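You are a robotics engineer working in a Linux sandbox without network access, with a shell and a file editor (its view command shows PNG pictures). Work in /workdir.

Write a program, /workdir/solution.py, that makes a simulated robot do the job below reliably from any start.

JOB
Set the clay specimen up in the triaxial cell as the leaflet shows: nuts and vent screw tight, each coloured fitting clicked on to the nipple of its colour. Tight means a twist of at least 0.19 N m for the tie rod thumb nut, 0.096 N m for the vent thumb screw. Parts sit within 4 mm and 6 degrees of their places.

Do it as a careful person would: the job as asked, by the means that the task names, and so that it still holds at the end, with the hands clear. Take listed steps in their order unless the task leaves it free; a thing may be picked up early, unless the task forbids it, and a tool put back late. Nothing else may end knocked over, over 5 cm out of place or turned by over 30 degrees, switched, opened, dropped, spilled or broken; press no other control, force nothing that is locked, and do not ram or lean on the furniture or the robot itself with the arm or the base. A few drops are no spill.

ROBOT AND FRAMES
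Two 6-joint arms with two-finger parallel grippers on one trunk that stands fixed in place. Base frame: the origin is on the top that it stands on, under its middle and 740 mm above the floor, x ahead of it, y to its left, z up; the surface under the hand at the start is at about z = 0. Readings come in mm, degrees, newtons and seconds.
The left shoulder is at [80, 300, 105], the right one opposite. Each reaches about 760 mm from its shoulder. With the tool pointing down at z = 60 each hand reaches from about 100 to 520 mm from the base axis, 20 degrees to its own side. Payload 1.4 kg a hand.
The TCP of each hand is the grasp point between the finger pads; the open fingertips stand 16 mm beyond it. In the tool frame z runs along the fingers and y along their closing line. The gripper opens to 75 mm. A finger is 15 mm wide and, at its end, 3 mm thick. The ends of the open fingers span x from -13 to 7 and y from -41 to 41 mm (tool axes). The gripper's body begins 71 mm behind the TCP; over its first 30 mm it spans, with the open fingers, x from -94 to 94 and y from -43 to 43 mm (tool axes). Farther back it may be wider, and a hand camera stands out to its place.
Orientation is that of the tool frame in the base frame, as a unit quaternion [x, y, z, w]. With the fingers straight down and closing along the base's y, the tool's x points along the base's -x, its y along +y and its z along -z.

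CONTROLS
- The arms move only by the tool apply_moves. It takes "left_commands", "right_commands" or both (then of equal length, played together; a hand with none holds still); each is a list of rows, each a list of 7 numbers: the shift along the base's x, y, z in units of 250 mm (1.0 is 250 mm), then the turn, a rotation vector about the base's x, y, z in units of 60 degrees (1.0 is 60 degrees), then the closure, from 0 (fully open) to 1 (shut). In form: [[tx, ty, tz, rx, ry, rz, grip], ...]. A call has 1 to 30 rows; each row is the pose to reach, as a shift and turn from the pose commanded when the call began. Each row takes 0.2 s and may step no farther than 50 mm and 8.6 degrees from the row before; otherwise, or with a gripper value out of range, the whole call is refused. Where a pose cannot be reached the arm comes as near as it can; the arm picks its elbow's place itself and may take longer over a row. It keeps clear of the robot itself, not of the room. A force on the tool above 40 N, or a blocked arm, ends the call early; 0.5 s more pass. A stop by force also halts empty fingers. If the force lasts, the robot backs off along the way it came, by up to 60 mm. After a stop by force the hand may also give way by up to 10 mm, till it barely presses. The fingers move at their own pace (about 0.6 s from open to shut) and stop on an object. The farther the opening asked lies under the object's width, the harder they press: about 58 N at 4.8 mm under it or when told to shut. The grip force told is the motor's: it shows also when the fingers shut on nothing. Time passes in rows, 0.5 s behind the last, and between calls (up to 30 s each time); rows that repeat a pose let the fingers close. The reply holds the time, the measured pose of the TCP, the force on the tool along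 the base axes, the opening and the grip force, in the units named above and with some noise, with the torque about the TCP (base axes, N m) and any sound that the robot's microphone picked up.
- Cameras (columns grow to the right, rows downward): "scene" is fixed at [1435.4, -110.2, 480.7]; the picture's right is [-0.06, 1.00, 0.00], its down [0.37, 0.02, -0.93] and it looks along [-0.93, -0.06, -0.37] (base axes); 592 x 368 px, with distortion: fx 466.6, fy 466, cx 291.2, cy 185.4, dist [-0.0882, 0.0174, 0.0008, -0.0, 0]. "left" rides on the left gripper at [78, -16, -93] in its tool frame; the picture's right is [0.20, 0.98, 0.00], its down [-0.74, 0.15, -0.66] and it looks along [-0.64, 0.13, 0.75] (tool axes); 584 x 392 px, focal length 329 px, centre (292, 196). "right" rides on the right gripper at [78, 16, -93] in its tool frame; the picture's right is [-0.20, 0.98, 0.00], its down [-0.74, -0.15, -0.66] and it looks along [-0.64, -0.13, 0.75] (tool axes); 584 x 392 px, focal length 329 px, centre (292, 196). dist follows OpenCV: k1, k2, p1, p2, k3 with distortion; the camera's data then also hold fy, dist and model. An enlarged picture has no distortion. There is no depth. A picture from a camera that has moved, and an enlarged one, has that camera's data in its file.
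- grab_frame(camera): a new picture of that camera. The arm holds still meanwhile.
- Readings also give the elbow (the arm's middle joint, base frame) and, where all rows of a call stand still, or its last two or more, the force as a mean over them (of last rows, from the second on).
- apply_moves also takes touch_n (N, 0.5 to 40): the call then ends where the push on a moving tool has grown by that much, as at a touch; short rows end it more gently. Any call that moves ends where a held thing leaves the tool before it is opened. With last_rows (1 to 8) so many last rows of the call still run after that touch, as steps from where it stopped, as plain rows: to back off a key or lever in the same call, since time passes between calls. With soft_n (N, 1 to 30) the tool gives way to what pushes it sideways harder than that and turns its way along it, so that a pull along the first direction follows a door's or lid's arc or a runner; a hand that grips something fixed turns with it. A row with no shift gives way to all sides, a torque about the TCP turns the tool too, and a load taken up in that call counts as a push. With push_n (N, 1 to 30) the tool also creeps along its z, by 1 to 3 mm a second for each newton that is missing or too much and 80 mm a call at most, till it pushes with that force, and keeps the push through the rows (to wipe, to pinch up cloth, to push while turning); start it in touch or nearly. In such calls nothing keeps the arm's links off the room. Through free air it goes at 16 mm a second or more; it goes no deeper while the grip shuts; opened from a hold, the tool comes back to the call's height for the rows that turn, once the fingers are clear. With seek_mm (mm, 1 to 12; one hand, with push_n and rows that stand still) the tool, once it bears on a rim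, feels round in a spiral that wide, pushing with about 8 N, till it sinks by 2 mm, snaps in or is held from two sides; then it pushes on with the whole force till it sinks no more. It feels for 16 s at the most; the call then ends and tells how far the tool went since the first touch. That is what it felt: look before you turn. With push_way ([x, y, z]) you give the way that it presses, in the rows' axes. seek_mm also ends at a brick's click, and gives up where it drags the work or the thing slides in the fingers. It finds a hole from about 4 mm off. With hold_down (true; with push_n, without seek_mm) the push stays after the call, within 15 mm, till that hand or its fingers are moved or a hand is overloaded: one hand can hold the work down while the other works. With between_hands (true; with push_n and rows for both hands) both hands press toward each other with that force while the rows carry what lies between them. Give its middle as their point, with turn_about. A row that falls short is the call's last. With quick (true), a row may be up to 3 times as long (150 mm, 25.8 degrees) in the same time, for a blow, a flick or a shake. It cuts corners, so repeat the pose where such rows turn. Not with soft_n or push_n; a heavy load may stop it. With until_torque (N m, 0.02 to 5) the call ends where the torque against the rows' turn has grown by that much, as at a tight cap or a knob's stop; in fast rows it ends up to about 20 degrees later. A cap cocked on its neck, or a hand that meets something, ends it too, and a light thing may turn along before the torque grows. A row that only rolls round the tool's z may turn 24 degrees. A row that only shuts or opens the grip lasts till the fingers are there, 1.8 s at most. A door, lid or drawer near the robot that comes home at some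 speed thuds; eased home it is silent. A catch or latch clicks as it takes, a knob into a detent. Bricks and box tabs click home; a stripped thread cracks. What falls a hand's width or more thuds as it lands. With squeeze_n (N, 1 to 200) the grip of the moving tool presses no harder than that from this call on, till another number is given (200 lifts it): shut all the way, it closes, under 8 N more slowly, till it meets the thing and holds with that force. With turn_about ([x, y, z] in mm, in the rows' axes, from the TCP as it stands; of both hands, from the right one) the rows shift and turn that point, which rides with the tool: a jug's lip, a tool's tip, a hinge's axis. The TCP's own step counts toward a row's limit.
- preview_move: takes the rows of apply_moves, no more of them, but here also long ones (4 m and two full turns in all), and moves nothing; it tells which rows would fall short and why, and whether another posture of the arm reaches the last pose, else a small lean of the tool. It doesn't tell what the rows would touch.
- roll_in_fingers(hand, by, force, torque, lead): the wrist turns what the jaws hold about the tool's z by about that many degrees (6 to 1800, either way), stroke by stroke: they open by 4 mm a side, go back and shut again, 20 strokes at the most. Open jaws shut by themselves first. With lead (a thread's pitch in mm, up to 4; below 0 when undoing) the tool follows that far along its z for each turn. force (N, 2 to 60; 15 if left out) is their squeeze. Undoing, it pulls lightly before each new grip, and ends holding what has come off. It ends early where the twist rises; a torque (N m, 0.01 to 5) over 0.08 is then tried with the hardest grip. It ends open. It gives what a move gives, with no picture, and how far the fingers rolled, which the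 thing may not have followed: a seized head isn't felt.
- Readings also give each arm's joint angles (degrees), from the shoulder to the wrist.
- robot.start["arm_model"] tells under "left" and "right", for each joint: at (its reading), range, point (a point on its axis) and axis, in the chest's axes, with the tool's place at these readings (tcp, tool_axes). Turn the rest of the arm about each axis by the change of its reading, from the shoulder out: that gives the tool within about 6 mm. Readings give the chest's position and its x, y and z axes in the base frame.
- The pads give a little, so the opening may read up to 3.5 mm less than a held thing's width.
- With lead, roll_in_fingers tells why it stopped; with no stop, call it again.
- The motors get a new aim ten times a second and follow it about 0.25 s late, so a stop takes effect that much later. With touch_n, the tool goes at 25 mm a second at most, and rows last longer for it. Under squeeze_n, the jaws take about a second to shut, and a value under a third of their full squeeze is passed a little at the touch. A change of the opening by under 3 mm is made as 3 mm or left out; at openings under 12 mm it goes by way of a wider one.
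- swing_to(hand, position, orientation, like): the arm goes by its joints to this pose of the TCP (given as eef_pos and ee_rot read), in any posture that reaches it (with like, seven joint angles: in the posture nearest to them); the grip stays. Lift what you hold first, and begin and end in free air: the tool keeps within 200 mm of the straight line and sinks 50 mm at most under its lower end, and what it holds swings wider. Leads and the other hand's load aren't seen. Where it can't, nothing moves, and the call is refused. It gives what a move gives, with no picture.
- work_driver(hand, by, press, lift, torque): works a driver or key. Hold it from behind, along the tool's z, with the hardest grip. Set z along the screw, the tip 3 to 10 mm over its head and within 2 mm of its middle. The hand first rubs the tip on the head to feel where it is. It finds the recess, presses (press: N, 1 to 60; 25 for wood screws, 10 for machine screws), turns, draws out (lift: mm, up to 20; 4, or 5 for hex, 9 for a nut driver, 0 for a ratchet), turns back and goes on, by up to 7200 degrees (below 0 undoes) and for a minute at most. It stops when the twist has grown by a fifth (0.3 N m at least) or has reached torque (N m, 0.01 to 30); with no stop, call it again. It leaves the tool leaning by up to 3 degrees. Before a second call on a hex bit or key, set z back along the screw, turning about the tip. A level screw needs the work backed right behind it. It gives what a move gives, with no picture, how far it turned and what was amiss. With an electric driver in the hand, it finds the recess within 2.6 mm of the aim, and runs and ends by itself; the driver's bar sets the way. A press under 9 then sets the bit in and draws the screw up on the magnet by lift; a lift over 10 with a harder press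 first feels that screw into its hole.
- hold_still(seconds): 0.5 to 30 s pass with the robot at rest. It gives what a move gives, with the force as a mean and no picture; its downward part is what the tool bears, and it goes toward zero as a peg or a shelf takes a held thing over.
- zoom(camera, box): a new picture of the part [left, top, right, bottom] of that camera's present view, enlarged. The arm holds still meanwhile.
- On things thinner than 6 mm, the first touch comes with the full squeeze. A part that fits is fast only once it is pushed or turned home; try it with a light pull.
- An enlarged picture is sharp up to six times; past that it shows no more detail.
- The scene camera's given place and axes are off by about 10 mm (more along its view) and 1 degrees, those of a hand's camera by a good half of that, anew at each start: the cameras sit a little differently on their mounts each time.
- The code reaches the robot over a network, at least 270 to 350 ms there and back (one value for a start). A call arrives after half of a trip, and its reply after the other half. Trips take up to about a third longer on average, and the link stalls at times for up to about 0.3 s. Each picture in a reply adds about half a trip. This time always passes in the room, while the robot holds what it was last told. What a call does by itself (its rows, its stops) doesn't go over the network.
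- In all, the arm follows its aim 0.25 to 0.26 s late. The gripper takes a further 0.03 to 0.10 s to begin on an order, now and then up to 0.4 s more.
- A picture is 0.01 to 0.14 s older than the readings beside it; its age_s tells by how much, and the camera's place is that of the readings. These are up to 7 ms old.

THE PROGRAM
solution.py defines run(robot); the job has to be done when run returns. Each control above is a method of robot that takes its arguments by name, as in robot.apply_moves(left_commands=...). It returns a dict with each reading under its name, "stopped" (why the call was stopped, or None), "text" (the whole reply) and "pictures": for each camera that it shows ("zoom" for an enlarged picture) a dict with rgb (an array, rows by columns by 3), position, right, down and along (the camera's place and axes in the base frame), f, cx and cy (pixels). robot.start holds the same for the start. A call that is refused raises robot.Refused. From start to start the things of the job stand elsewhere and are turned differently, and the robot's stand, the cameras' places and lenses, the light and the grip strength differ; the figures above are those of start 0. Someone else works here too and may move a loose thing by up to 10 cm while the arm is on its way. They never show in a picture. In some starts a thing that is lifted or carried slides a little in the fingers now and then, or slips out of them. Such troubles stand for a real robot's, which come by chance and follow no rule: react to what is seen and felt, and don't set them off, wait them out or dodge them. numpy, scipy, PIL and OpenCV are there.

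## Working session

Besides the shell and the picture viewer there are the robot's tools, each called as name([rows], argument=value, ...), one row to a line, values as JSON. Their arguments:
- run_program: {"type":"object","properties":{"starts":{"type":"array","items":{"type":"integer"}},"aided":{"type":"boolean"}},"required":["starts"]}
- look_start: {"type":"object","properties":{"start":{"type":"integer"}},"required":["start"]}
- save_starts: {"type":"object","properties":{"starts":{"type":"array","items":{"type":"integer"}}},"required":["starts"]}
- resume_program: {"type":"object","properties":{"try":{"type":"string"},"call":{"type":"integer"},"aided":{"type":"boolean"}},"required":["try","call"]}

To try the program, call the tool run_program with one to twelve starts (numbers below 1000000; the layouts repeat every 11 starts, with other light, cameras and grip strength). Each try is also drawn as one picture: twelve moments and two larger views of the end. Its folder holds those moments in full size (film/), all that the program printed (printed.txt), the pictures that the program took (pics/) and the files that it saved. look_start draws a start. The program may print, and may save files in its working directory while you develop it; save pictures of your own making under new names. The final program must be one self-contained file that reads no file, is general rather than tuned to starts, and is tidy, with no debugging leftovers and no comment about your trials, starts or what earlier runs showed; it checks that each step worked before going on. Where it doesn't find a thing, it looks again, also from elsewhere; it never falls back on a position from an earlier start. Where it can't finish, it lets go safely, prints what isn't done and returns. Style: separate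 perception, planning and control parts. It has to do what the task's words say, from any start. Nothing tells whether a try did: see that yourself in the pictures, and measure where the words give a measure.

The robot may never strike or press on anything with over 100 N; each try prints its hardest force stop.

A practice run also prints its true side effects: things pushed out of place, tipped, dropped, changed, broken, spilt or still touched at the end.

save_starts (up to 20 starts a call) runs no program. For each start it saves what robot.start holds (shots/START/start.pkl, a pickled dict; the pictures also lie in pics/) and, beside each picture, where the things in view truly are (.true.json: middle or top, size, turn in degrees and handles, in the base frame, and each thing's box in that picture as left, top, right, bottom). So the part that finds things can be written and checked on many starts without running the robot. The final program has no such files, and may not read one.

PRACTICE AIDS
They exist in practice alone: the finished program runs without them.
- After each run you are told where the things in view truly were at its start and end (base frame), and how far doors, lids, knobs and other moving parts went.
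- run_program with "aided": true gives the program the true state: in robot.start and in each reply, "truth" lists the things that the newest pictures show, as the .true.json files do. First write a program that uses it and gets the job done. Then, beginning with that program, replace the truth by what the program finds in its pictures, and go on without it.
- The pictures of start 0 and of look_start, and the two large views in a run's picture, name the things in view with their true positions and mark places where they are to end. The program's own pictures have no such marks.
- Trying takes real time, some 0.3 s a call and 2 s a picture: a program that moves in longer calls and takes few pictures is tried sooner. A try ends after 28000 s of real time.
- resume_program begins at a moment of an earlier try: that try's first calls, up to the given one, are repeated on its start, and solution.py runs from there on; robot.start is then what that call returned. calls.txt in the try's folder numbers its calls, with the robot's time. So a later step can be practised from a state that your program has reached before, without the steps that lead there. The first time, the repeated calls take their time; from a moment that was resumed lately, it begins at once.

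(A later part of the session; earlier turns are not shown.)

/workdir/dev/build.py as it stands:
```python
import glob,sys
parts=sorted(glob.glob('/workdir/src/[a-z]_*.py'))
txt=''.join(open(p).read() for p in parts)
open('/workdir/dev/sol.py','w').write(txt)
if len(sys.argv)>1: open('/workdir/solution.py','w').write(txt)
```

```bash
cd /workdir && ls src dev && wc -l src/* && cat dev/launch.py && cat dev/ch1.py
```

```text
dev:
__pycache__
blk.py
build.py
cal1.py
cal10.pkl
cal2.py
cal21.pkl
cal3.py
cal4.py
cal5.py
ch1.py
d1.py
d2.py
d3.py
dims.pkl
dims.py
dims2.py
dry.py
dry2.py
ed.py
exp.py
f1.py
far22.pkl
feas.py
fing0.py
fing1.py
fing2.py
frozen
gen_poses.py
gripviews.pkl
gv.py
kin0.py
known10.pkl
known21.pkl
lag2.py
lag3.py
lag4.py
lagplot.py
launch.py
lg.sh
lib.py
models.pkl
mont.py
old
p1.py
p2.py
poses.pkl
q1.py
q2.py
q3.py
q4.py
q5.py
q6.py
q7.py
q8.py
q9.py
reach.py
rp.py
s1.py
s2.py
s3.py
s4.py
s5.py
s6.py
s7.py
show.py
sol.py
sv.py
sw11.pkl
sw12.pkl
sw13.pkl
sw14.pkl
sw15.pkl
sw16.pkl
sw17.pkl
sw18.pkl
sw19.pkl
sw20.pkl
sw21.pkl
t_model.py
t_model2.py
tools.py
top.py
topv.py
tr.pkl
tracer.py
world10.py

src:
a_geometry.py
b_parts.py
d_fit.py
d_sight.py
e_kin.py
f_hand.py
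g_plan.py
g_tasks.py
h_arm.py
i_skills.py
j_job.py
   319 src/a_geometry.py
   163 src/b_parts.py
   424 src/d_fit.py
   207 src/d_sight.py
    89 src/e_kin.py
   134 src/f_hand.py
   127 src/g_plan.py
   325 src/g_tasks.py
   229 src/h_arm.py
   304 src/i_skills.py
   346 src/j_job.py
  2667 total
"""python3 launch.py [choose-file]: freezes sol.py + tracer.py and writes solution.py"""
import sys,os,shutil,time,subprocess
subprocess.run(['python3','/workdir/dev/build.py'])
d='/workdir/dev/frozen/'+time.strftime('%d%H%M%S'); os.makedirs(d)
for f in('sol.py','tracer.py'): shutil.copy('/workdir/dev/'+f,d)
ch=open(sys.argv[1]).read() if len(sys.argv)>1 else 'choose=None\n'
open('/workdir/solution.py','w').write(f"import os; os.environ['OMP_NUM_THREADS']='1'\nimport sys; sys.path.insert(0,'{d}')\nimport tracer\nfrom sol import *\n{ch}\ndef run(robot): tracer.run(robot,choose)\n")
subprocess.run(['python3','-c','import solution'],cwd='/workdir'); print(d)
def choose(job,steps,start):
    names=[s[0] for s in steps]; m=start//110
    if m==0: return steps[:names.index('setting the chamber aside')]
    if m==1: return steps[:1]+steps[4:names.index('the chamber')]
    if m==2: return steps[:1]+steps[names.index('the chamber'):]
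    return steps
```

```bash
cd /workdir && cat src/j_job.py
```

```text
# =====================================================================================
# The job, in the leaflet's order
# =====================================================================================
TRIES = 4


class Job(Skills):
    """The steps. Each can be begun again after a trouble."""

    def __init__(self, robot):
        super().__init__(robot)
        self.seated, self.unseen, self.rest_home, self.failures = {}, [], None, 0

    def steps(self):
        rods = range(len(RODS))
        return [
            ('finding the parts', self.find_parts),
            *((f'the {colour} fitting', self.connect, colour) for colour in ('red', 'blue', 'yellow')),
            ('setting the chamber aside', self.park, 'chamber'),
            ('setting the specimen aside', self.park, 'specimen'),
            ('setting the loading pad aside', self.park_pad),
            ('the lower disc', self.pile_disc, PEDESTAL_TOP),
            ('the specimen', self.pile, 'specimen', PEDESTAL_TOP + 8),
            ('the upper disc', self.pile_disc, PEDESTAL_TOP + 84),
            ('the loading pad', self.pile, 'pad', PEDESTAL_TOP + 92),
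            ('putting the disc rest back', self.return_rest),
            ('the chamber', self.set_chamber),
            ('the head', self.set_head),
            *((f'washer {rod + 1}', self.set_washer, rod) for rod in rods),
            *(step for rod in rods for step in ((f'starting nut {rod + 1}', self.start_nut, rod),
                                                (f'running nut {rod + 1} down', self.run_nut, rod))),
            *((f'tightening nut {rod + 1}', self.tighten_nut, rod) for rod in (2, 1, 0, 2)),
            ('starting the vent screw', self.start_vent),
            ('tightening the vent screw', self.tighten_vent),
            ('the ram', self.set_ram),
        ]

    def carry_out(self, step, *arguments):
        for self.failures in range(TRIES):
            try:
                return step(*arguments)
            except Trouble:
                if self.failures == TRIES - 1:
                    raise
                with suppress(Trouble):
                    self.stop_watching()

    def seat(self, at, **how):
        return Seat(Pose(None, at), self.plan.named('base'), **how)

    def top(self):
        return self.plan.named('base').pose((0, 0, ROD_TOP - 8))

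    def watch_top(self):
        """After repeated troubles the left arm stays away, as it may be what hinders the right one."""
        if self.failures < TRIES - 1:
            self.watch(self.top())

    def bring(self, arm, name, seat):
        """Has the arm hold a loose part of this name, gripped so that it can go to the seat."""
        if arm.load is None:
            loose = [body for body in self.sight.bodies if body.name == name and body not in self.seated.values()]
            body = loose[0] if len(loose) == 1 else max(loose, key=lambda body: self.plan.grip(arm, body, [seat])[0])
            self.fetch(arm, body, lambda: self.plan.grip(arm, body, [seat]))
        return arm.load

    def install(self, name, seat, put, height=3.0):
        """Has `put` take a part to its seat, unless one has got there before, and looks whether it is there."""
        def on_seat(part):
            off = part.pose.pos - seat.pose.pos
            return part.name == name and part is not arm.load and norm(off[:2]) < 3.3 and abs(off[2]) < height

        arm = self.right
        body = next(filter(on_seat, self.sight.bodies), None) or put(name, seat)
        doubt = spread(1.5, (1, 1, 0.5 * body.shape.turns))
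        for _ in range(2):
            if self.look(arm, body.middle, np.clip(body.shape.extent + 25, 50, 95), body, doubt):
                break
            arm.line(raised(arm.pose, 15, 10))
        else:
            try:
                self.find_again(arm, body)
            except Trouble:
                self.unseen.append(name)
        if not on_seat(body):
            raise Trouble(f'the {name} is not on its seat')
        self.seated[name, tuple(seat.local.pos)] = body

    def occupant(self, name, seat):
        return self.seated[name, tuple(seat.local.pos)]

    def find_parts(self):
        self.sight.bodies.clear()
        doubtful = self.sight.survey()
        self.plan.mark_table()
        self.insist(self.plan.named('base') not in doubtful, 'the cell base')
        for arm in (self.right, self.left):
            self.calibrate(arm)
        for body in doubtful:
            if body.name != 'leaflet':
                self.find_again(self.left if body.name in NIPPLES else self.right, body)
        self.plan.mark_table()
        self.rest_home = self.plan.named('rest').pose

    def calibrate(self, arm):
        """Learns an arm's errors from pictures of the base out of different postures."""
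        arm.model = ArmModel(arm.side)
        arm.locate()
        arm.model.learn(arm.joints, arm.factors, arm.read, np.linalg.inv(spread((4, 4, 2), 100)))
        shots = []
        for posture in self.plan.calibration(arm):
            self.travel(arm, posture, 35, 42)
            arm.pause(0.5)
            shots.append((self.sight.hand_view(arm), arm.joints, arm.slack))
        self.insist(self.sight.learn_arm(arm, shots) >= 3, 'the cell base')
        if arm is self.right:
            self.stand_aside(arm)

    def connect(self, colour):
        arm, seat = self.left, self.seat((*NIPPLES[colour], NIPPLE_FOOT), way=((0, -2), (0, 35)))
        if colour not in self.seated:
            body, mouth = self.bring(arm, colour, seat), NIPPLE_TOP - NIPPLE_FOOT
            tool = self.way_to(arm, seat)
            self.go(arm, tool(mouth + 20))
            self.sight.in_hand(arm)
            self.insert(arm, seat, tool, mouth, 55)
            self.descend(arm, tool, 2)
            self.click(arm, tool)
            self.seated[colour] = body
        if arm.load:
            self.leave(arm, seat)
        if len(self.seated) == len(NIPPLES):
            self.stand_aside(arm)

    def park(self, name, spots=None):
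        """Stands a part where it is not in the way, or on the best of the spots that a function gives."""
        arm, body = self.right, self.plan.named(name)
        spots = spots or (lambda: self.plan.parking(arm, body))
        if arm.load is None:
            seat = self.fetch(arm, body, lambda: self.plan.grip(arm, body, spots()))
        else:
            seats = self.plan.parking(arm, body)
            seat = seats[self.failures % len(seats)]
        self.stand(arm, seat)
        self.plan.parked.append(body)

    def park_pad(self):
        """Frees the post by which the rest is slid."""
        arm, pad = self.right, self.plan.named('pad')
        if arm.load is not pad:
            if pad.parent is self.plan.named('rest') and self.plan.reach(arm, pad) < 0.15 + 0.1 * self.failures:
                self.swing_rest()
            if arm.load:
                self.put_ram('ram', self.holder())
        self.park('pad')

    def holder(self):
        return Seat(Pose(None, dict(CARRIED['tray'])['ram']), self.plan.named('tray'), way=((0, 0), (0, 50)))

    def swing_rest(self):
        """Hooks the ram behind the rest, where the fingers do not reach, and swings its near end in."""
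        arm, rest = self.right, self.plan.named('rest')
        self.bring(arm, 'ram', self.holder())
        self.go(arm, raised(self.plan.hook(arm, rest)[0][0], 25, 40))
        self.sight.in_hand(arm)
        self.insist(self.look(arm, rest.pose((70, -10, 15)), 70, rest, spread((1, 1, 0), (0, 0, 1))), 'the disc rest')
        path, goal = self.plan.hook(arm, rest)
        arm.line(raised(path[0], 0, 16), 6)
        for up in (16, 16, 14, 12, 10, 8, 6, 4, 2, 0):
            arm.steer(raised(path[0], 0, up))
        arm.follow(arm.postures(path), 4)
        arm.line(raised(arm.pose, -8, 40), 10)
        rest.place(goal)
        self.relocate(rest)

    def relocate(self, rest):
        if not self.look(self.right, rest.pose((35, 0, 15)), 90, rest, spread((4, 4, 0), (0, 0, 4))):
            self.find_again(self.right, rest)

    def slide_rest(self, choose):
        arm, rest, post = self.right, self.plan.named('rest'), Pose(None, HOLDS['rest'].at)
        goal = self.fetch(arm, rest, choose)
        path = [between(rest.pose @ post, goal @ post, share) @ (arm.held @ post).inverse()
                for share in np.linspace(0, 1, 16)[1:]]
        try:
            arm.follow(arm.postures(path), 6, hold=1)
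            arm.settle(path[-1], 2.0, 3)
        finally:
            if arm.load:
                self.release(arm, Seat(goal), 18)
        arm.line(raised(arm.pose, 12, 36), 10)
        self.relocate(rest)

    def return_rest(self):
        rest = self.plan.named('rest')
        if np.any(np.greater(apart(rest.pose, self.rest_home), (25, 14))):
            self.slide_rest(lambda: self.plan.slide_back(self.right, rest, self.rest_home))
        if np.any(np.greater(apart(rest.pose, self.rest_home), (43, 24))):
            raise Trouble('the disc rest is not back in its place')

    def pile_disc(self, height):
        arm, rest = self.right, self.plan.named('rest')
        hardest = min((self.plan.reach(arm, disc) for disc in rest.family(self.sight.bodies)[1:]), default=1)
        if arm.load is None and hardest < 0.3 + 0.2 * self.failures:
            self.slide_rest(lambda: self.plan.slide_in(arm, rest))
        self.pile('disc', height)

    def pile(self, name, height):
        seat = self.seat((0, 0, height), way=((0, -2), (0, 12), (50, 20), (105, 22)), gate=210)
        self.install(name, seat, self.put_on_pile)

    def put_on_pile(self, name, seat):
        self.bring(self.right, name, seat)
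        return self.stack(self.right, seat)

    def set_chamber(self):
        seat = self.seat((0, 0, PLATE_TOP), way=((0, 0), (0, 40), (0, ROD_TOP - PLATE_TOP + 21)))
        self.install('chamber', seat, self.put_chamber)

    def put_chamber(self, name, seat):
        arm, clear, mouth = self.right, ROD_TOP - PLATE_TOP + 16, SPIGOT_TOP - PLATE_TOP
        self.bring(arm, name, seat)
        tool = self.way_to(arm, seat)
        self.go(arm, tool(clear))
        self.watch_top()
        arm.settle(tool(clear), 1.5)
        if self.eye:
            self.insist(self.look(arm, self.top() + 25 * UP, 110), 'the cell')
        arm.settle(tool(clear - 3), 1.5)
        for up in np.arange(clear - 10, mouth + 12, -8):
            arm.steer(tool(up), 0.3)
            self.check_free(arm, tool(up))
        self.insert(arm, seat, tool, mouth, 90)
        self.bear_down(arm, tool, 6, 5.5)
        return self.leave(arm, seat)

    def set_head(self):
        height = PLATE_TOP + CHAMBER_HEIGHT
        self.install('head', self.seat((0, 0, height), way=((0, 0), (0, ROD_TOP - height + 18)), keyed=True), self.put_head)

    def put_head(self, name, seat):
        arm, head, lever = self.right, self.plan.named(name), (25, 25, 58)
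        if arm.load is None and self.plan.grip(arm, head, [seat])[0] < 0.2:
            self.park(name, lambda: self.plan.stopovers(arm, head, seat))
        tool = self.start_on(name, seat, ROD_TOP - seat.local.pos[2], 90, lever)
        self.descend(arm, tool, 0, lever=lever)
        self.bear_down(arm, tool, 2)
        return self.leave(arm, seat)

    def start_on(self, name, seat, mouth, half=45, lever=(8, 8, 3)):
        """Fetches a part and starts it on the rods or in its hole; gives its way."""
        arm = self.right
        self.bring(arm, name, seat)
        tool = self.way_to(arm, seat)
        self.go(arm, tool(mouth + 17))
        if seat.parent.name == 'base':
            self.watch_top()
        self.sight.in_hand(arm)
        self.insert(arm, seat, tool, mouth, half, lever)
        return tool

    def rod_seat(self, rod, height):
        return self.seat((*RODS[rod], height), way=((0, 18), (0, ROD_TOP - height + 18)))

    def set_washer(self, rod):
        self.install('washer', self.rod_seat(rod, HEAD_TOP), self.put_washer)

    def put_washer(self, name, seat):
        arm = self.right
        self.descend(arm, self.start_on(name, seat, ROD_TOP - HEAD_TOP), 5)
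        body = self.release(arm, seat)
        body.place(seat.pose)
        arm.line(raised(arm.pose, 0, 36), 10)
        return body

    def put_screw(self, name, seat):
        """Starts a nut or the vent screw and turns it a little under a light push, so that its thread takes."""
        arm, (mouth, height) = self.right, THREADS[name][:2]
        tool, foot = self.start_on(name, seat, mouth), seat.pose.pos
        self.descend(arm, tool, height)
        with suppress(Stopped):
            arm.press(tool(height), 2.5)
            poses = [tool(height).turned(turn * DEG * UP, foot) for turn in self.plan.free_turn(arm, tool(height), foot)]
            arm.play([arm.pressing(pose, 2.5) for pose in poses])
            arm.press(poses[-1], 0)
        return self.leave(arm, seat, height)

    def start_nut(self, rod):
        self.install('nut', self.rod_seat(rod, NUT_SEAT), self.put_screw, 11)

    def run_nut(self, rod):
        """A nut that bears on the head before the others are near it would tip the head."""
        seat = self.rod_seat(rod, NUT_SEAT)
        self.run_down(self.right, self.occupant('nut', seat), seat, 0.5)
        self.rise_from(self.right, self.occupant('nut', seat))

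    def tighten_nut(self, rod):
        arm, body = self.right, self.occupant('nut', self.rod_seat(rod, NUT_SEAT))
        self.tighten(arm, body, self.straddle(arm, body))
        self.rise_from(arm, body)

    def vent_seat(self):
        return self.seat((*VENT_HOLE, HEAD_TOP - 8), way=((0, 3), (0, 28)))

    def start_vent(self):
        self.install('vent screw', self.vent_seat(), self.put_screw, 7.5)

    def tighten_vent(self):
        arm, body = self.right, self.occupant('vent screw', self.vent_seat())
        self.tighten(arm, body, self.run_down(arm, body, self.vent_seat(), 0.1))
        self.rise_from(arm, body)

    def set_ram(self):
        self.install('ram', self.seat((0, 0, RAM_FOOT), way=((0, 0), (0, BOSS_MOUTH - RAM_FOOT + 18))), self.put_ram)

    def put_ram(self, name, seat):
        arm, mouth = self.right, BOSS_MOUTH - RAM_FOOT if seat.parent.name == 'base' else HOLDER_DEPTH
        tool = self.start_on(name, seat, mouth)
        self.descend(arm, tool, 0)
        self.bear_down(arm, tool, 1.5)
        return self.leave(arm, seat)

    def withdraw(self):
        """Stands on the table whatever is still in a hand, and takes both arms out of the way."""
        for arm in (self.right, self.left):
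            if arm.load:
                with suppress(Trouble):
                    self.stand(arm, self.plan.parking(arm, arm.load)[0], np.inf)
            with suppress(Trouble):
                self.stand_aside(arm)


def run(robot):
    job = Job(robot)
    steps = job.steps()
    for done, (_, *step) in enumerate(steps):
        try:
            job.carry_out(*step)
        except Trouble as trouble:
            print(f'Stopped: {trouble}. Not done:', ', '.join(name for name, *_ in steps[done:]))
            break
    job.withdraw()
    if job.unseen:
        print('Put in place, but not seen there afterwards:', ', '.join(job.unseen))
```

```bash
cd /workdir && cat src/i_skills.py src/h_arm.py
```

```text
# =====================================================================================
# Control: picking, placing, fitting and screwing
# =====================================================================================
class Skills:
    """What the two arms can do, by the planner's choices and checked by sight and touch."""

    def __init__(self, robot):
        self.left, self.right = Arm(robot, 'left'), Arm(robot, 'right')
        self.sight = Sight(robot)
        self.plan = Planner(self.sight.bodies, (self.left, self.right))
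        self.eye = None  # the left arm, while its camera watches the cell from the side

    def travel(self, arm, goal, margin=16, pace=36):
        """Takes an arm to a posture, round the things and the other arm."""
        for _ in range(3):
            if self.plan.surroundings(arm).gap(arm.posture, 5) < 4:
                arm.line(raised(arm.pose, 5, 14))
        arm.forget()
        route, other = self.plan.route(arm, goal, margin), self.left if arm is self.right else self.right
        if route is None and np.abs(other.posture - self.plan.aside(other)).max() > 5:
            self.stand_aside(other)
            route = self.plan.route(arm, goal, margin)
        if route is None:
            raise Trouble(f'there is no free way for the {arm.side} arm')
        self.eye = None if arm is self.eye else self.eye
        arm.resync()
        arm.follow(route, pace - 20 * arm.weight, hold=1)

    def go(self, arm, pose):
        arm.forget()
        self.travel(arm, arm.posture_for(pose))

    def stand_aside(self, arm):
        self.travel(arm, self.plan.aside(arm), 30, 42)

    def watch(self, point):
        """Has the left hand's camera watch a point from the side, where it can."""
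        posture = None if self.eye else self.plan.side_view(self.left, point)
        if posture is not None:
            try:
                self.left.grip(FULL_OPENING, hold=1)
                self.travel(self.left, posture, 25)
            except Trouble:
                return self.stand_aside(self.left)
            self.left.pause(1.5)
            self.sight.place_hand(self.left)
            self.eye = self.left

    def stop_watching(self):
        if self.eye:
            self.stand_aside(self.eye)

    def look(self, arm, point, half, target=None, doubt=STANDING):
        arm.pause(0.7)
        watched = self.eye and self.eye is not arm and point[2] > 150
        return self.sight.look(arm, point, half, target, doubt, self.eye if watched else None)

    def find_again(self, arm, body):
        """Looks for a body from one viewpoint after another, first nearby and then all over the table."""
        last, base = body.pose.pos * (1, 1, 0), self.plan.named('base').pose.pos
        self.stop_watching()
        if arm.load is None:
            arm.grip(FULL_OPENING, hold=1)
        for point, turn, reach in ((last, 0, 130), (last, 50, 170), (last, -50, 170), (base, 0, None), (base, 50, None)):
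            for posture in self.plan.viewpoints(arm, point, (turn, turn / 2), (0,))[:1]:
                self.travel(arm, posture, 25)
            arm.pause(0.7)
            if self.sight.search(arm, body, reach):
                return
        raise Trouble(f'the {body.name} is not to be seen standing anywhere')

    def fetch(self, arm, body, choose):
        """Picks a body up by the grip that `choose` plans, and gives the goal that was planned with it."""
        self.stop_watching()
        for attempt in range(4):
            if attempt:
                self.find_again(arm, body)
            _, grip, goal = choose()
            if grip and self.close_on(arm, grip):
                if HOLDS[body.name].lift:
                    arm.line(raised(arm.pose, 0, HOLDS[body.name].lift), 10, hold=1)
                    self.sight.in_hand(arm)
                return goal
        raise Trouble(f'the {body.name} could not be gripped')

    def close_on(self, arm, grip):
        body, hold = grip.body, HOLDS[grip.body.name]
        arm.grip(hold.opening, hold=2)
        self.go(arm, grip.tool(1))
        doubt = STANDING + spread(0, (0, 0, 1.5 * body.shape.turns))
        point = grip.point if body.shape.extent > 75 else body.middle
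        if not self.look(arm, point, np.clip(body.shape.extent + 25, 45, 90), body, doubt):
            return False
        arm.follow(arm.postures([grip.tool(share) for share in (0.9, 0.7, 0.5, 0.3, 0.1)]), 8)
        if arm.settle(grip.tool()) < 4:
            arm.grip(0, hold.squeeze, hold=6)
            if max(hold.width - 4.5, 1.2) < arm.opening < hold.width + 2:
                arm.take(body, grip.point)
                return True
            arm.grip(hold.opening)
        arm.line(grip.tool(1))
        return False

    def way_to(self, arm, seat):
        """A function that gives the tool's pose with the load a given way above and before its seat."""
        azimuth = self.plan.azimuth(arm, seat)
        return lambda up, back=0.0: seat.tool(arm.held, azimuth, back, up)

    def lower(self, arm, tool, within=4.0):
        """Sets the load down from a few millimetres up, and takes its weight off the arm."""
        arm.line(tool(7), 6)
        arm.settle(tool(6))
        for up in np.arange(4.5, -3, -1.5):
            arm.steer(tool(up), 0.4 * (up > 2))
        self.bear_down(arm, tool, 2, within)

    @staticmethod
    def bear_down(arm, tool, force, within=4.0):
        arm.press(tool(0), force)
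        proud = -arm.miss(tool(0))[2]
        if proud > within:
            raise Trouble(f'the {arm.load.name} does not go down on its seat')
        arm.weight = 0.0
        arm.press(tool(proud - 1), 0)

    @staticmethod
    def release(arm, seat, spread_by=12.0):
        """Opens the fingers from a load that is on its seat."""
        arm.grip(arm.width + spread_by)
        body = arm.part_with(seat.parent)
        body.place(upright((*body.pose.pos[:2], seat.pose.pos[2]), body.pose.yaw))
        return body

    @staticmethod
    def rise_from(arm, body):
        arm.line(raised(arm.pose, 0, body.shape.bounds[1][2] - HOLDS[body.name].low + 20), 10)

    def leave(self, arm, seat, height=0.0):
        """Lets go of a load that its guide holds this high over its seat, and lifts the hand clear."""
        body = self.release(arm, seat, 14)
        body.place(upright(seat.pose.pos + height * UP, body.pose.yaw))
        self.rise_from(arm, body)
        return body

    def stand(self, arm, seat, within=14.0):
        """Stands the load on the table, whose height is less sure far from the cell."""
        tool = self.way_to(arm, seat)
        self.go(arm, tool(24))
        self.sight.in_hand(arm)
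        self.lower(arm, tool, within)
        self.rise_from(arm, self.release(arm, seat, 18))

    def stack(self, arm, seat):
        """Takes the load in between two rods, sets it down and draws the hand out again."""
        tool, rails = self.way_to(arm, seat), np.array([-60.0, 0, -60])
        self.go(arm, tool(11, 85))
        self.sight.in_hand(arm)
        arm.settle(tool(10, 85), 1.5)
        self.insist(self.look(arm, seat.pose.pos - 45 * ahead(arm.pose), 95), 'the cell')
        for back in (85, 85, *range(80, -1, -8)):
            arm.steer(tool(10, back), point=rails)
        self.insist(self.look(arm, seat.pose.pos + 10 * UP, 60), 'the cell')
        self.lower(arm, tool)
        start = arm.pose
        body = self.release(arm, seat, HOLDS[arm.load.name].width + 2.5 - arm.width)
        for back, up in ((2, 3), (5, 6), (9, 9), (15, 12), (22, 15), (30, 18), (40, 18), (50, 18)):
            arm.steer(raised(start, back, up))
        arm.line(raised(start, 105, 22))
        return body

    def insert(self, arm, seat, tool, mouth, half=45, lever=(8, 8, 3)):
        """Starts the load on to or into its counterpart, which it meets `mouth` over the seat."""
        def sunk():
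            return arm.miss(tool(mouth))[2] > 2.2

        for _ in range(4):
            for up in (10, 8, 8):
                arm.steer(tool(mouth + up), lever=lever)
            self.insist(self.look(arm, seat.pose.pos + (mouth + 5) * UP, half), 'the cell')
            for up in (7, 6, 5, 4, 3, 2, 1, 0, -1, -2, -3, -4.5, -6):
                arm.steer(tool(mouth + up), 0.4 * (up > 1), lever)
                self.check_free(arm, tool(mouth + up))
                if up < -2 and sunk():
                    return
            if self.feel_for_hole(arm, tool(mouth), sunk, 0.8 if seat.keyed else 6):
                return
            arm.line(tool(mouth + 12), 6)
        raise Trouble(f'the {arm.load.name} does not go on')

    @staticmethod
    def check_free(arm, pose):
        if norm(arm.miss(pose)) > 15:
            raise Trouble(f'the {arm.load.name} is caught on its way down')

    @staticmethod
    def feel_for_hole(arm, pose, sunk, twist):
        """Rubs the load round in widening circles, turning it to and fro, till it sinks."""
        for radius in (0, 1.5, 2.5, 3.5, 4.5):
            arm.play([arm.pressing(pose.turned(twist * DEG * np.sin(3 * angle) * UP, pose(arm.point))
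                                   .shifted(radius * heading(angle)), 2.0) for angle in np.linspace(0, 2 * np.pi, 19)])
            if sunk():
                return True
        return False

    @staticmethod
    def descend(arm, tool, to, step=6.0, lever=(8, 8, 3)):
        """Slides the load down along what guides it."""
        arm.push, start = np.zeros(6), -arm.miss(tool(0))[2]
        for up in np.linspace(start, to, 2 + int(abs(start - to) / step))[1:]:
            arm.steer(tool(up), 0, lever)

    @staticmethod
    def click(arm, tool):
        """Presses the load home with harder and harder pushes, and tries it with a light pull."""
        arm.heard = ''
        for force in (16, 21, 26, 31, 37, 44):
            with suppress(Stopped):
                arm.press(tool(2), 10)
                light, rows = (arm.aim, arm.push), arm.paced([arm.pressing(tool(2), force)], 25)
                arm.push = light[1]
                arm.play(rows + rows[-1:] * 2 + rows[-2::-1] + [light[0]])
            heard = 'snap' in arm.heard or 'click' in arm.heard
            if heard:
                break
        risen = 0.0 if heard else np.inf
        with suppress(Stopped):
            arm.press(tool(0), 0)
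            arm.press(tool(0), -3, hold=2)
            risen = -arm.miss(tool(0))[2]
            arm.press(tool(0), 0)
        if risen > (6 if heard else 1.5):
            raise Trouble(f'the {arm.load.name} fitting does not click on')

    @staticmethod
    def swing(arm, body, tilt, start, end, step, force=0.0):
        """Aims that turn the hand about a screw's axis from one azimuth to another."""
        corner = body.pose.pos + HOLDS[body.name].low * UP
        azimuths = np.linspace(start, end, 1 + int(np.ceil(abs(end - start) / step)))[1:]
        arm.bias = np.zeros(6)
        return [arm.pressing(tool_at(corner, azimuth, tilt), force) for azimuth in azimuths]

    def straddle(self, arm, body):
        """Brings the open fingers round a screw, at the start of its widest stroke, which it gives."""
        arc = self.plan.arc(arm, body)
        if arc is None:
            raise Trouble(f'there is no room to turn the {body.name}')
        grip = Grip(body, arc[2], arc[0])
        arm.grip(HOLDS[body.name].width + 13, hold=2)
        self.go(arm, grip.tool(0.8))
        self.gauge(arm, body)
        arm.follow(arm.postures([grip.tool(share) for share in (0.7, 0.5, 0.3, 0.1)]), 8)
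        arm.settle(grip.tool(), 1.2)
        return arc

    def gauge(self, arm, body):
        self.insist(self.look(arm, body.middle, 45, body, spread((0.3, 0.3, 1.5), 0)), f'the {body.name}')

    def run_down(self, arm, body, seat, leave):
        """Turns a screw down, stroke by stroke, till it is `leave` millimetres from its seat; gives the stroke."""
        tilt, low, high = arc = self.straddle(arm, body)
        width, drop = HOLDS[body.name].width, THREADS[body.name].pitch * (high - low) / 360
        pinch, stalls = 2.8, 0
        while stalls < 4:
            height = body.pose.pos[2] - seat.pose.pos[2]
            strokes = min(4, int((height - leave) / drop + 0.5))
            if strokes < 1:
                return arc
            for done in range(0, strokes, 2):
                count = min(strokes - done, 2)
                turn, back = (self.swing(arm, body, tilt, *ends, 22) for ends in ((high, low), (low, high)))
                rows = back[-1:] + turn + turn[-1:] * 2 + back + back[-1:]
                closures = [closure_for(width - pinch)] * (len(turn) + 2) + [closure_for(width + 13)] * (len(back) + 2)
                arm.play(rows * count, closures * count, quick=True)
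                body.local = body.local.shifted(-count * drop * UP)
            self.gauge(arm, body)
            if height - (body.pose.pos[2] - seat.pose.pos[2]) < 0.3 * strokes * drop:
                if height < 1.2:
                    return arc
                pinch, stalls = pinch + 0.6, stalls + 1
        raise Trouble(f'the {body.name} does not run down its thread')

    def tighten(self, arm, body, arc):
        """Turns a screw that the open fingers are round till the robot stops for the twist that it takes."""
        (tilt, low, high), thread = arc, THREADS[body.name]
        for _ in range(12):
            arm.grip(0, thread.squeeze, hold=5)
            try:
                rows = self.swing(arm, body, tilt, high, low, 6)
                arm.play(rows + rows[-1:], until_torque=thread.tight + TWIST_TO_SPARE)
            except Stopped as stop:
                if 'torque' in str(stop) or 'twist' in str(stop):
                    return
                raise
            finally:
                arm.grip(HOLDS[body.name].width + 13, hold=2)
            arm.play(self.swing(arm, body, tilt, low, high, 7.5))
        raise Trouble(f'the {body.name} does not get tight')

    @staticmethod
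    def insist(seen, what):
        if not seen:
            raise Trouble(f'{what} is not seen where it should be')


# =====================================================================================
# Control: one arm
# =====================================================================================
class Stopped(Trouble):
    """The robot ended a move early."""


class Slipped(Trouble):
    """The part has left the fingers."""


class Arm:
    """Moves one arm to true poses and keeps the frames of its links and hand up to date.

    The joints are springs, so a force is made by aiming past the wanted posture.
    """
    PLAY = np.array([0.13, 0.05, 0.05, 0.05, 0.05, 0.05])
    STIFFNESS = np.array([80.0, 80, 80, 10, 10, 10]) * DEG
    FRICTION = np.array([0.15, 0.4, 0.15, 0.25, 0.25, 0.15])
    RELUCTANCE = np.array([1.0, 2.0, 1.3, 0.35, 0.35, 0.2])

    def __init__(self, robot, side):
        self.robot, self.side = robot, side
        self.model = ArmModel(side)
        self.hand = Frame(Pose())
        self.camera, self.grasp = Frame(camera_mount(side), self.hand), Frame(Pose(), self.hand)
        self.fingers = [Body('finger', FINGERS[sign], Pose(), self.hand) for sign in FINGERS]
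        self.palm = Body('palm', PALMS[side], Pose(), self.hand)
        self.links = [Body('link', shape, Pose()) for shape in LINKS]
        self.load, self.width, self.weight = None, 0.0, 0.0
        self.push, self.bias, self.slack = np.zeros(6), np.zeros(6), np.zeros(6)
        self.closure, self.joints, self.heard = 0.0, None, ''
        self.note(robot.start)
        self.aim, self.wanted, self.in_step = self.joints, self.posture, False

    def note(self, reply):
        """Takes in the readings of a reply."""
        def value(name):
            return np.array(reply[f'{self.side}_{name}'], float)

        self.read = Pose(Rotation.from_quat(value('ee_rot')).as_matrix(), value('eef_pos'))
        joints = np.delete(value('joint angles'), 2)
        rough = tool_pose(self.side, joints)
        slopes = tool_slopes(self.side, joints) / ArmModel.UNITS[:, None]
        miss = np.r_[self.read.pos - rough.pos, turn_of(self.read.rot @ rough.rot.T) / DEG]
        joints += np.linalg.solve(slopes.T @ slopes + np.eye(6), slopes.T @ miss)
        if self.joints is not None:
            self.slack = np.clip(self.slack + (joints - self.joints) / self.PLAY, -1, 1)
        self.joints, self.text = joints, reply.get('text', '')
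        self.heard += ''.join(line for line in self.text.splitlines() if line.startswith('heard'))
        self.torque, self.opening = value('ft_torque'), float(value('gripper_width'))
        for finger, sign in zip(self.fingers, FINGERS):
            finger.local = Pose(None, (0, sign * self.opening / 2, 0))
        self.locate()

    def locate(self):
        self.factors = self.model.factors(self.joints, self.slack, self.weight, self.push)
        self.posture = self.model.true_joints(self.joints, self.factors)
        self.hand.local, points, _ = self.model.chain(self.posture)
        for link, start, end in zip(self.links, points[1:], points[2:]):
            link.local = Pose(rot_of(turn_between(UP, end - start)), start)

    def forget(self):
        """Drops the last picture's correction of the hand's frame."""
        self.model.trim = Pose()
        self.locate()

    def believe(self):
        """Keeps the correction that a fit made to the hand's frame, for the moves nearby."""
        self.model.trim = Pose()
        self.model.trim = self.model.chain(self.posture)[0].inverse() @ self.pose

    @property
    def pose(self):
        return self.hand.local

    @property
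    def held(self):
        """The load's pose in the tool's frame."""
        return self.grasp.local @ self.load.local

    @property
    def point(self):
        """The load's foot, or else the pads' lower corner, in the tool's frame."""
        return self.held(HOLDS[self.load.name].at) if self.load else CORNER

    def call(self, control, **arguments):
        try:
            reply = control(**arguments)
        except self.robot.Refused as refusal:
            raise Trouble(f'the robot refused a move ({refusal})') from refusal
        self.note(reply)
        return reply

    def play(self, aims, closures=None, **options):
        """Plays joint aims as rows."""
        closures = [self.closure] * len(aims) if closures is None else closures
        for first in range(0, len(aims), 30):
            start, rows = tool_pose(self.side, self.aim), []
            for joints, self.closure in zip(aims[first:first + 30], closures[first:]):
                pose = tool_pose(self.side, joints)
                rows.append([*((pose.pos - start.pos) / 250), *(turn_of(pose.rot @ start.rot.T) / (60 * DEG)),
                             self.closure])
            reply = self.call(self.robot.apply_moves, **{self.side + '_commands': rows}, **options)
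            self.aim = joints
            stopped = reply.get('stopped') or 'out of reach' in self.text and 'a pose was out of reach'
            if stopped:
                self.aim, self.wanted, self.in_step = self.joints, self.posture, False
                self.push, self.bias = np.zeros(6), np.zeros(6)
                self.pause(1.0)
                raise Stopped(stopped)
            self.feel_load()

    def pause(self, seconds):
        self.call(self.robot.hold_still, seconds=seconds)
        self.feel_load()

    def feel_load(self):
        if self.load and self.opening < self.width - min(3, self.width / 2):
            raise Slipped(f'the {self.part_with(None).name} slipped out of the fingers')

    def paced(self, aims, pace):
        """Rows about `pace` millimetres apart that lead from the present aim through the given ones."""
        way = [self.aim]
        for joints in aims:
            way += list(np.linspace(way[-1], joints, 2 + int(np.abs(joints - way[-1]).max() / 1.5))[1:])
        poses = [tool_pose(self.side, joints) for joints in way]
        marks = np.cumsum([0] + [max(distance, 5.5 * angle) + 1e-9 for distance, angle in map(apart, poses, poses[1:])])
        places = np.linspace(0, marks[-1], 2 + int(marks[-1] / pace))[1:]
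        return list(np.transpose([np.interp(places, marks, column) for column in np.transpose(way)]))

    def resync(self):
        """After a stop the robot's aim is unknown; a swing in free air sets it anew."""
        if not self.in_step:
            pose = tool_pose(self.side, self.joints)
            self.aim, self.in_step = self.joints, True
            self.call(self.robot.swing_to, hand=self.side, position=pose.pos.tolist(),
                      orientation=Rotation.from_matrix(pose.rot).as_quat().tolist(),
                      like=np.insert(self.joints, 2, 0).tolist())

    def aim_for(self, posture):
        """The aim at which the arm stands in a true posture, bearing its load and its push."""
        middle = self.held(self.load.shape.middle) if self.load else CORNER
        burden = levers(self.side, posture, middle)[:, 2] * 9.81 * self.weight
        return self.model.reading(posture, self.weight, self.push) + (burden + self.push) / self.STIFFNESS + self.bias

    def posture_for(self, pose):
        """The true posture for a pose. Where that is too far off, the tool leans outward a little."""
        crosswise = unit(np.cross(pose.pos - arm_root(self.side), UP))
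        for lean in range(13):
            posture = self.model.solve(pose.turned(lean * DEG * crosswise, pose(self.point)))
            if self.model.room(posture) > -4:
                return posture
        raise Trouble(f'the {self.side} arm does not reach that far')

    def postures(self, poses):
        return [self.posture_for(pose) for pose in poses]

    def follow(self, postures, pace, hold=0):
        """Goes through true postures, ending a little past the last to make up for friction."""
        self.bias, self.push, self.wanted = np.zeros(6), np.zeros(6), postures[-1]
        aims = [self.aim_for(posture) for posture in postures]
        self.bias = self.FRICTION * np.clip(aims[-1] - (aims[-2] if len(aims) > 1 else self.aim), -1, 1)
        rows = self.paced(aims[:-1] + [aims[-1] + self.bias], pace)
        self.play(rows + rows[-1:] * hold)

    def line(self, pose, pace=12.0, hold=0):
        """Moves the tool in a straight line."""
        distance, angle = apart(self.pose, pose)
        shares = np.linspace(0, 1, 2 + int(max(distance, 5 * angle) / 10))[1:]
        self.follow(self.postures([between(self.pose, pose, share) for share in shares]), pace, hold)

    def steer(self, pose, height=0.4, lever=(8, 8, 3), point=None):
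        """One step to a pose, leaning against the error that friction left in the last step.

        An error in height counts `height` times, and a turn by its `lever` in millimetres.
        """
        point = self.point if point is None else point
        wanted, weights = self.model.chain(self.wanted)[0], np.r_[1, 1, height, lever]
        miss = weights * np.r_[wanted(point) - self.pose(point), turn_of(wanted.rot @ self.pose.rot.T)]
        slopes = weights[:, None] * tool_slopes(self.side, self.posture, point)
        step = np.linalg.solve(slopes.T @ slopes + np.diag(self.RELUCTANCE ** 2), slopes.T @ miss)
        self.bias, self.wanted = np.clip(self.bias + 0.6 * step, -2, 2), self.posture_for(pose)
        self.play(self.paced([self.aim_for(self.wanted)], 10))

    def miss(self, pose):
        return pose(self.point) - self.pose(self.point)

    def settle(self, pose, within=0.8, tries=5, **weights):
        """Steers to a pose a few millimetres off and tells how far from it the arm stays."""
        for _ in range(tries):
            if norm(self.miss(pose) * (1, 1, 0.6)) < within:
                break
            self.steer(pose, **weights)
        return norm(self.miss(pose))

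    def pressing(self, pose, force):
        """The aim at which the tool, if it is held up in this pose, presses down with this force."""
        self.wanted = self.posture_for(pose)
        self.push = -force * levers(self.side, self.wanted, self.point)[:, 2]
        return self.aim_for(self.wanted)

    def press(self, pose, force, hold=1):
        self.bias = np.zeros(6)
        rows = self.paced([self.pressing(pose, force)], 12)
        self.play(rows + rows[-1:] * hold)

    def grip(self, opening, squeeze=FULL_SQUEEZE, hold=3):
        self.closure = closure_for(opening)
        self.play([self.aim] * hold, squeeze_n=squeeze)

    def take(self, body, point):
        """Notes that the fingers have shut on a body at this point."""
        self.grasp.place(upright(point, bearing(ahead(self.pose))))
        body.attach(self.grasp)
        self.grasp.local.pos[1] = 0
        self.load, self.width, self.weight = body, self.opening, HOLDS[body.name].weight

    def part_with(self, parent):
        """Notes that the load now rests on a body, or on the table."""
        body, self.load, self.weight = self.load, None, 0.0
        body.attach(parent)
        return body


def closure_for(opening):
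    return float(np.clip(1 - opening / FULL_OPENING, 0, 1))
```

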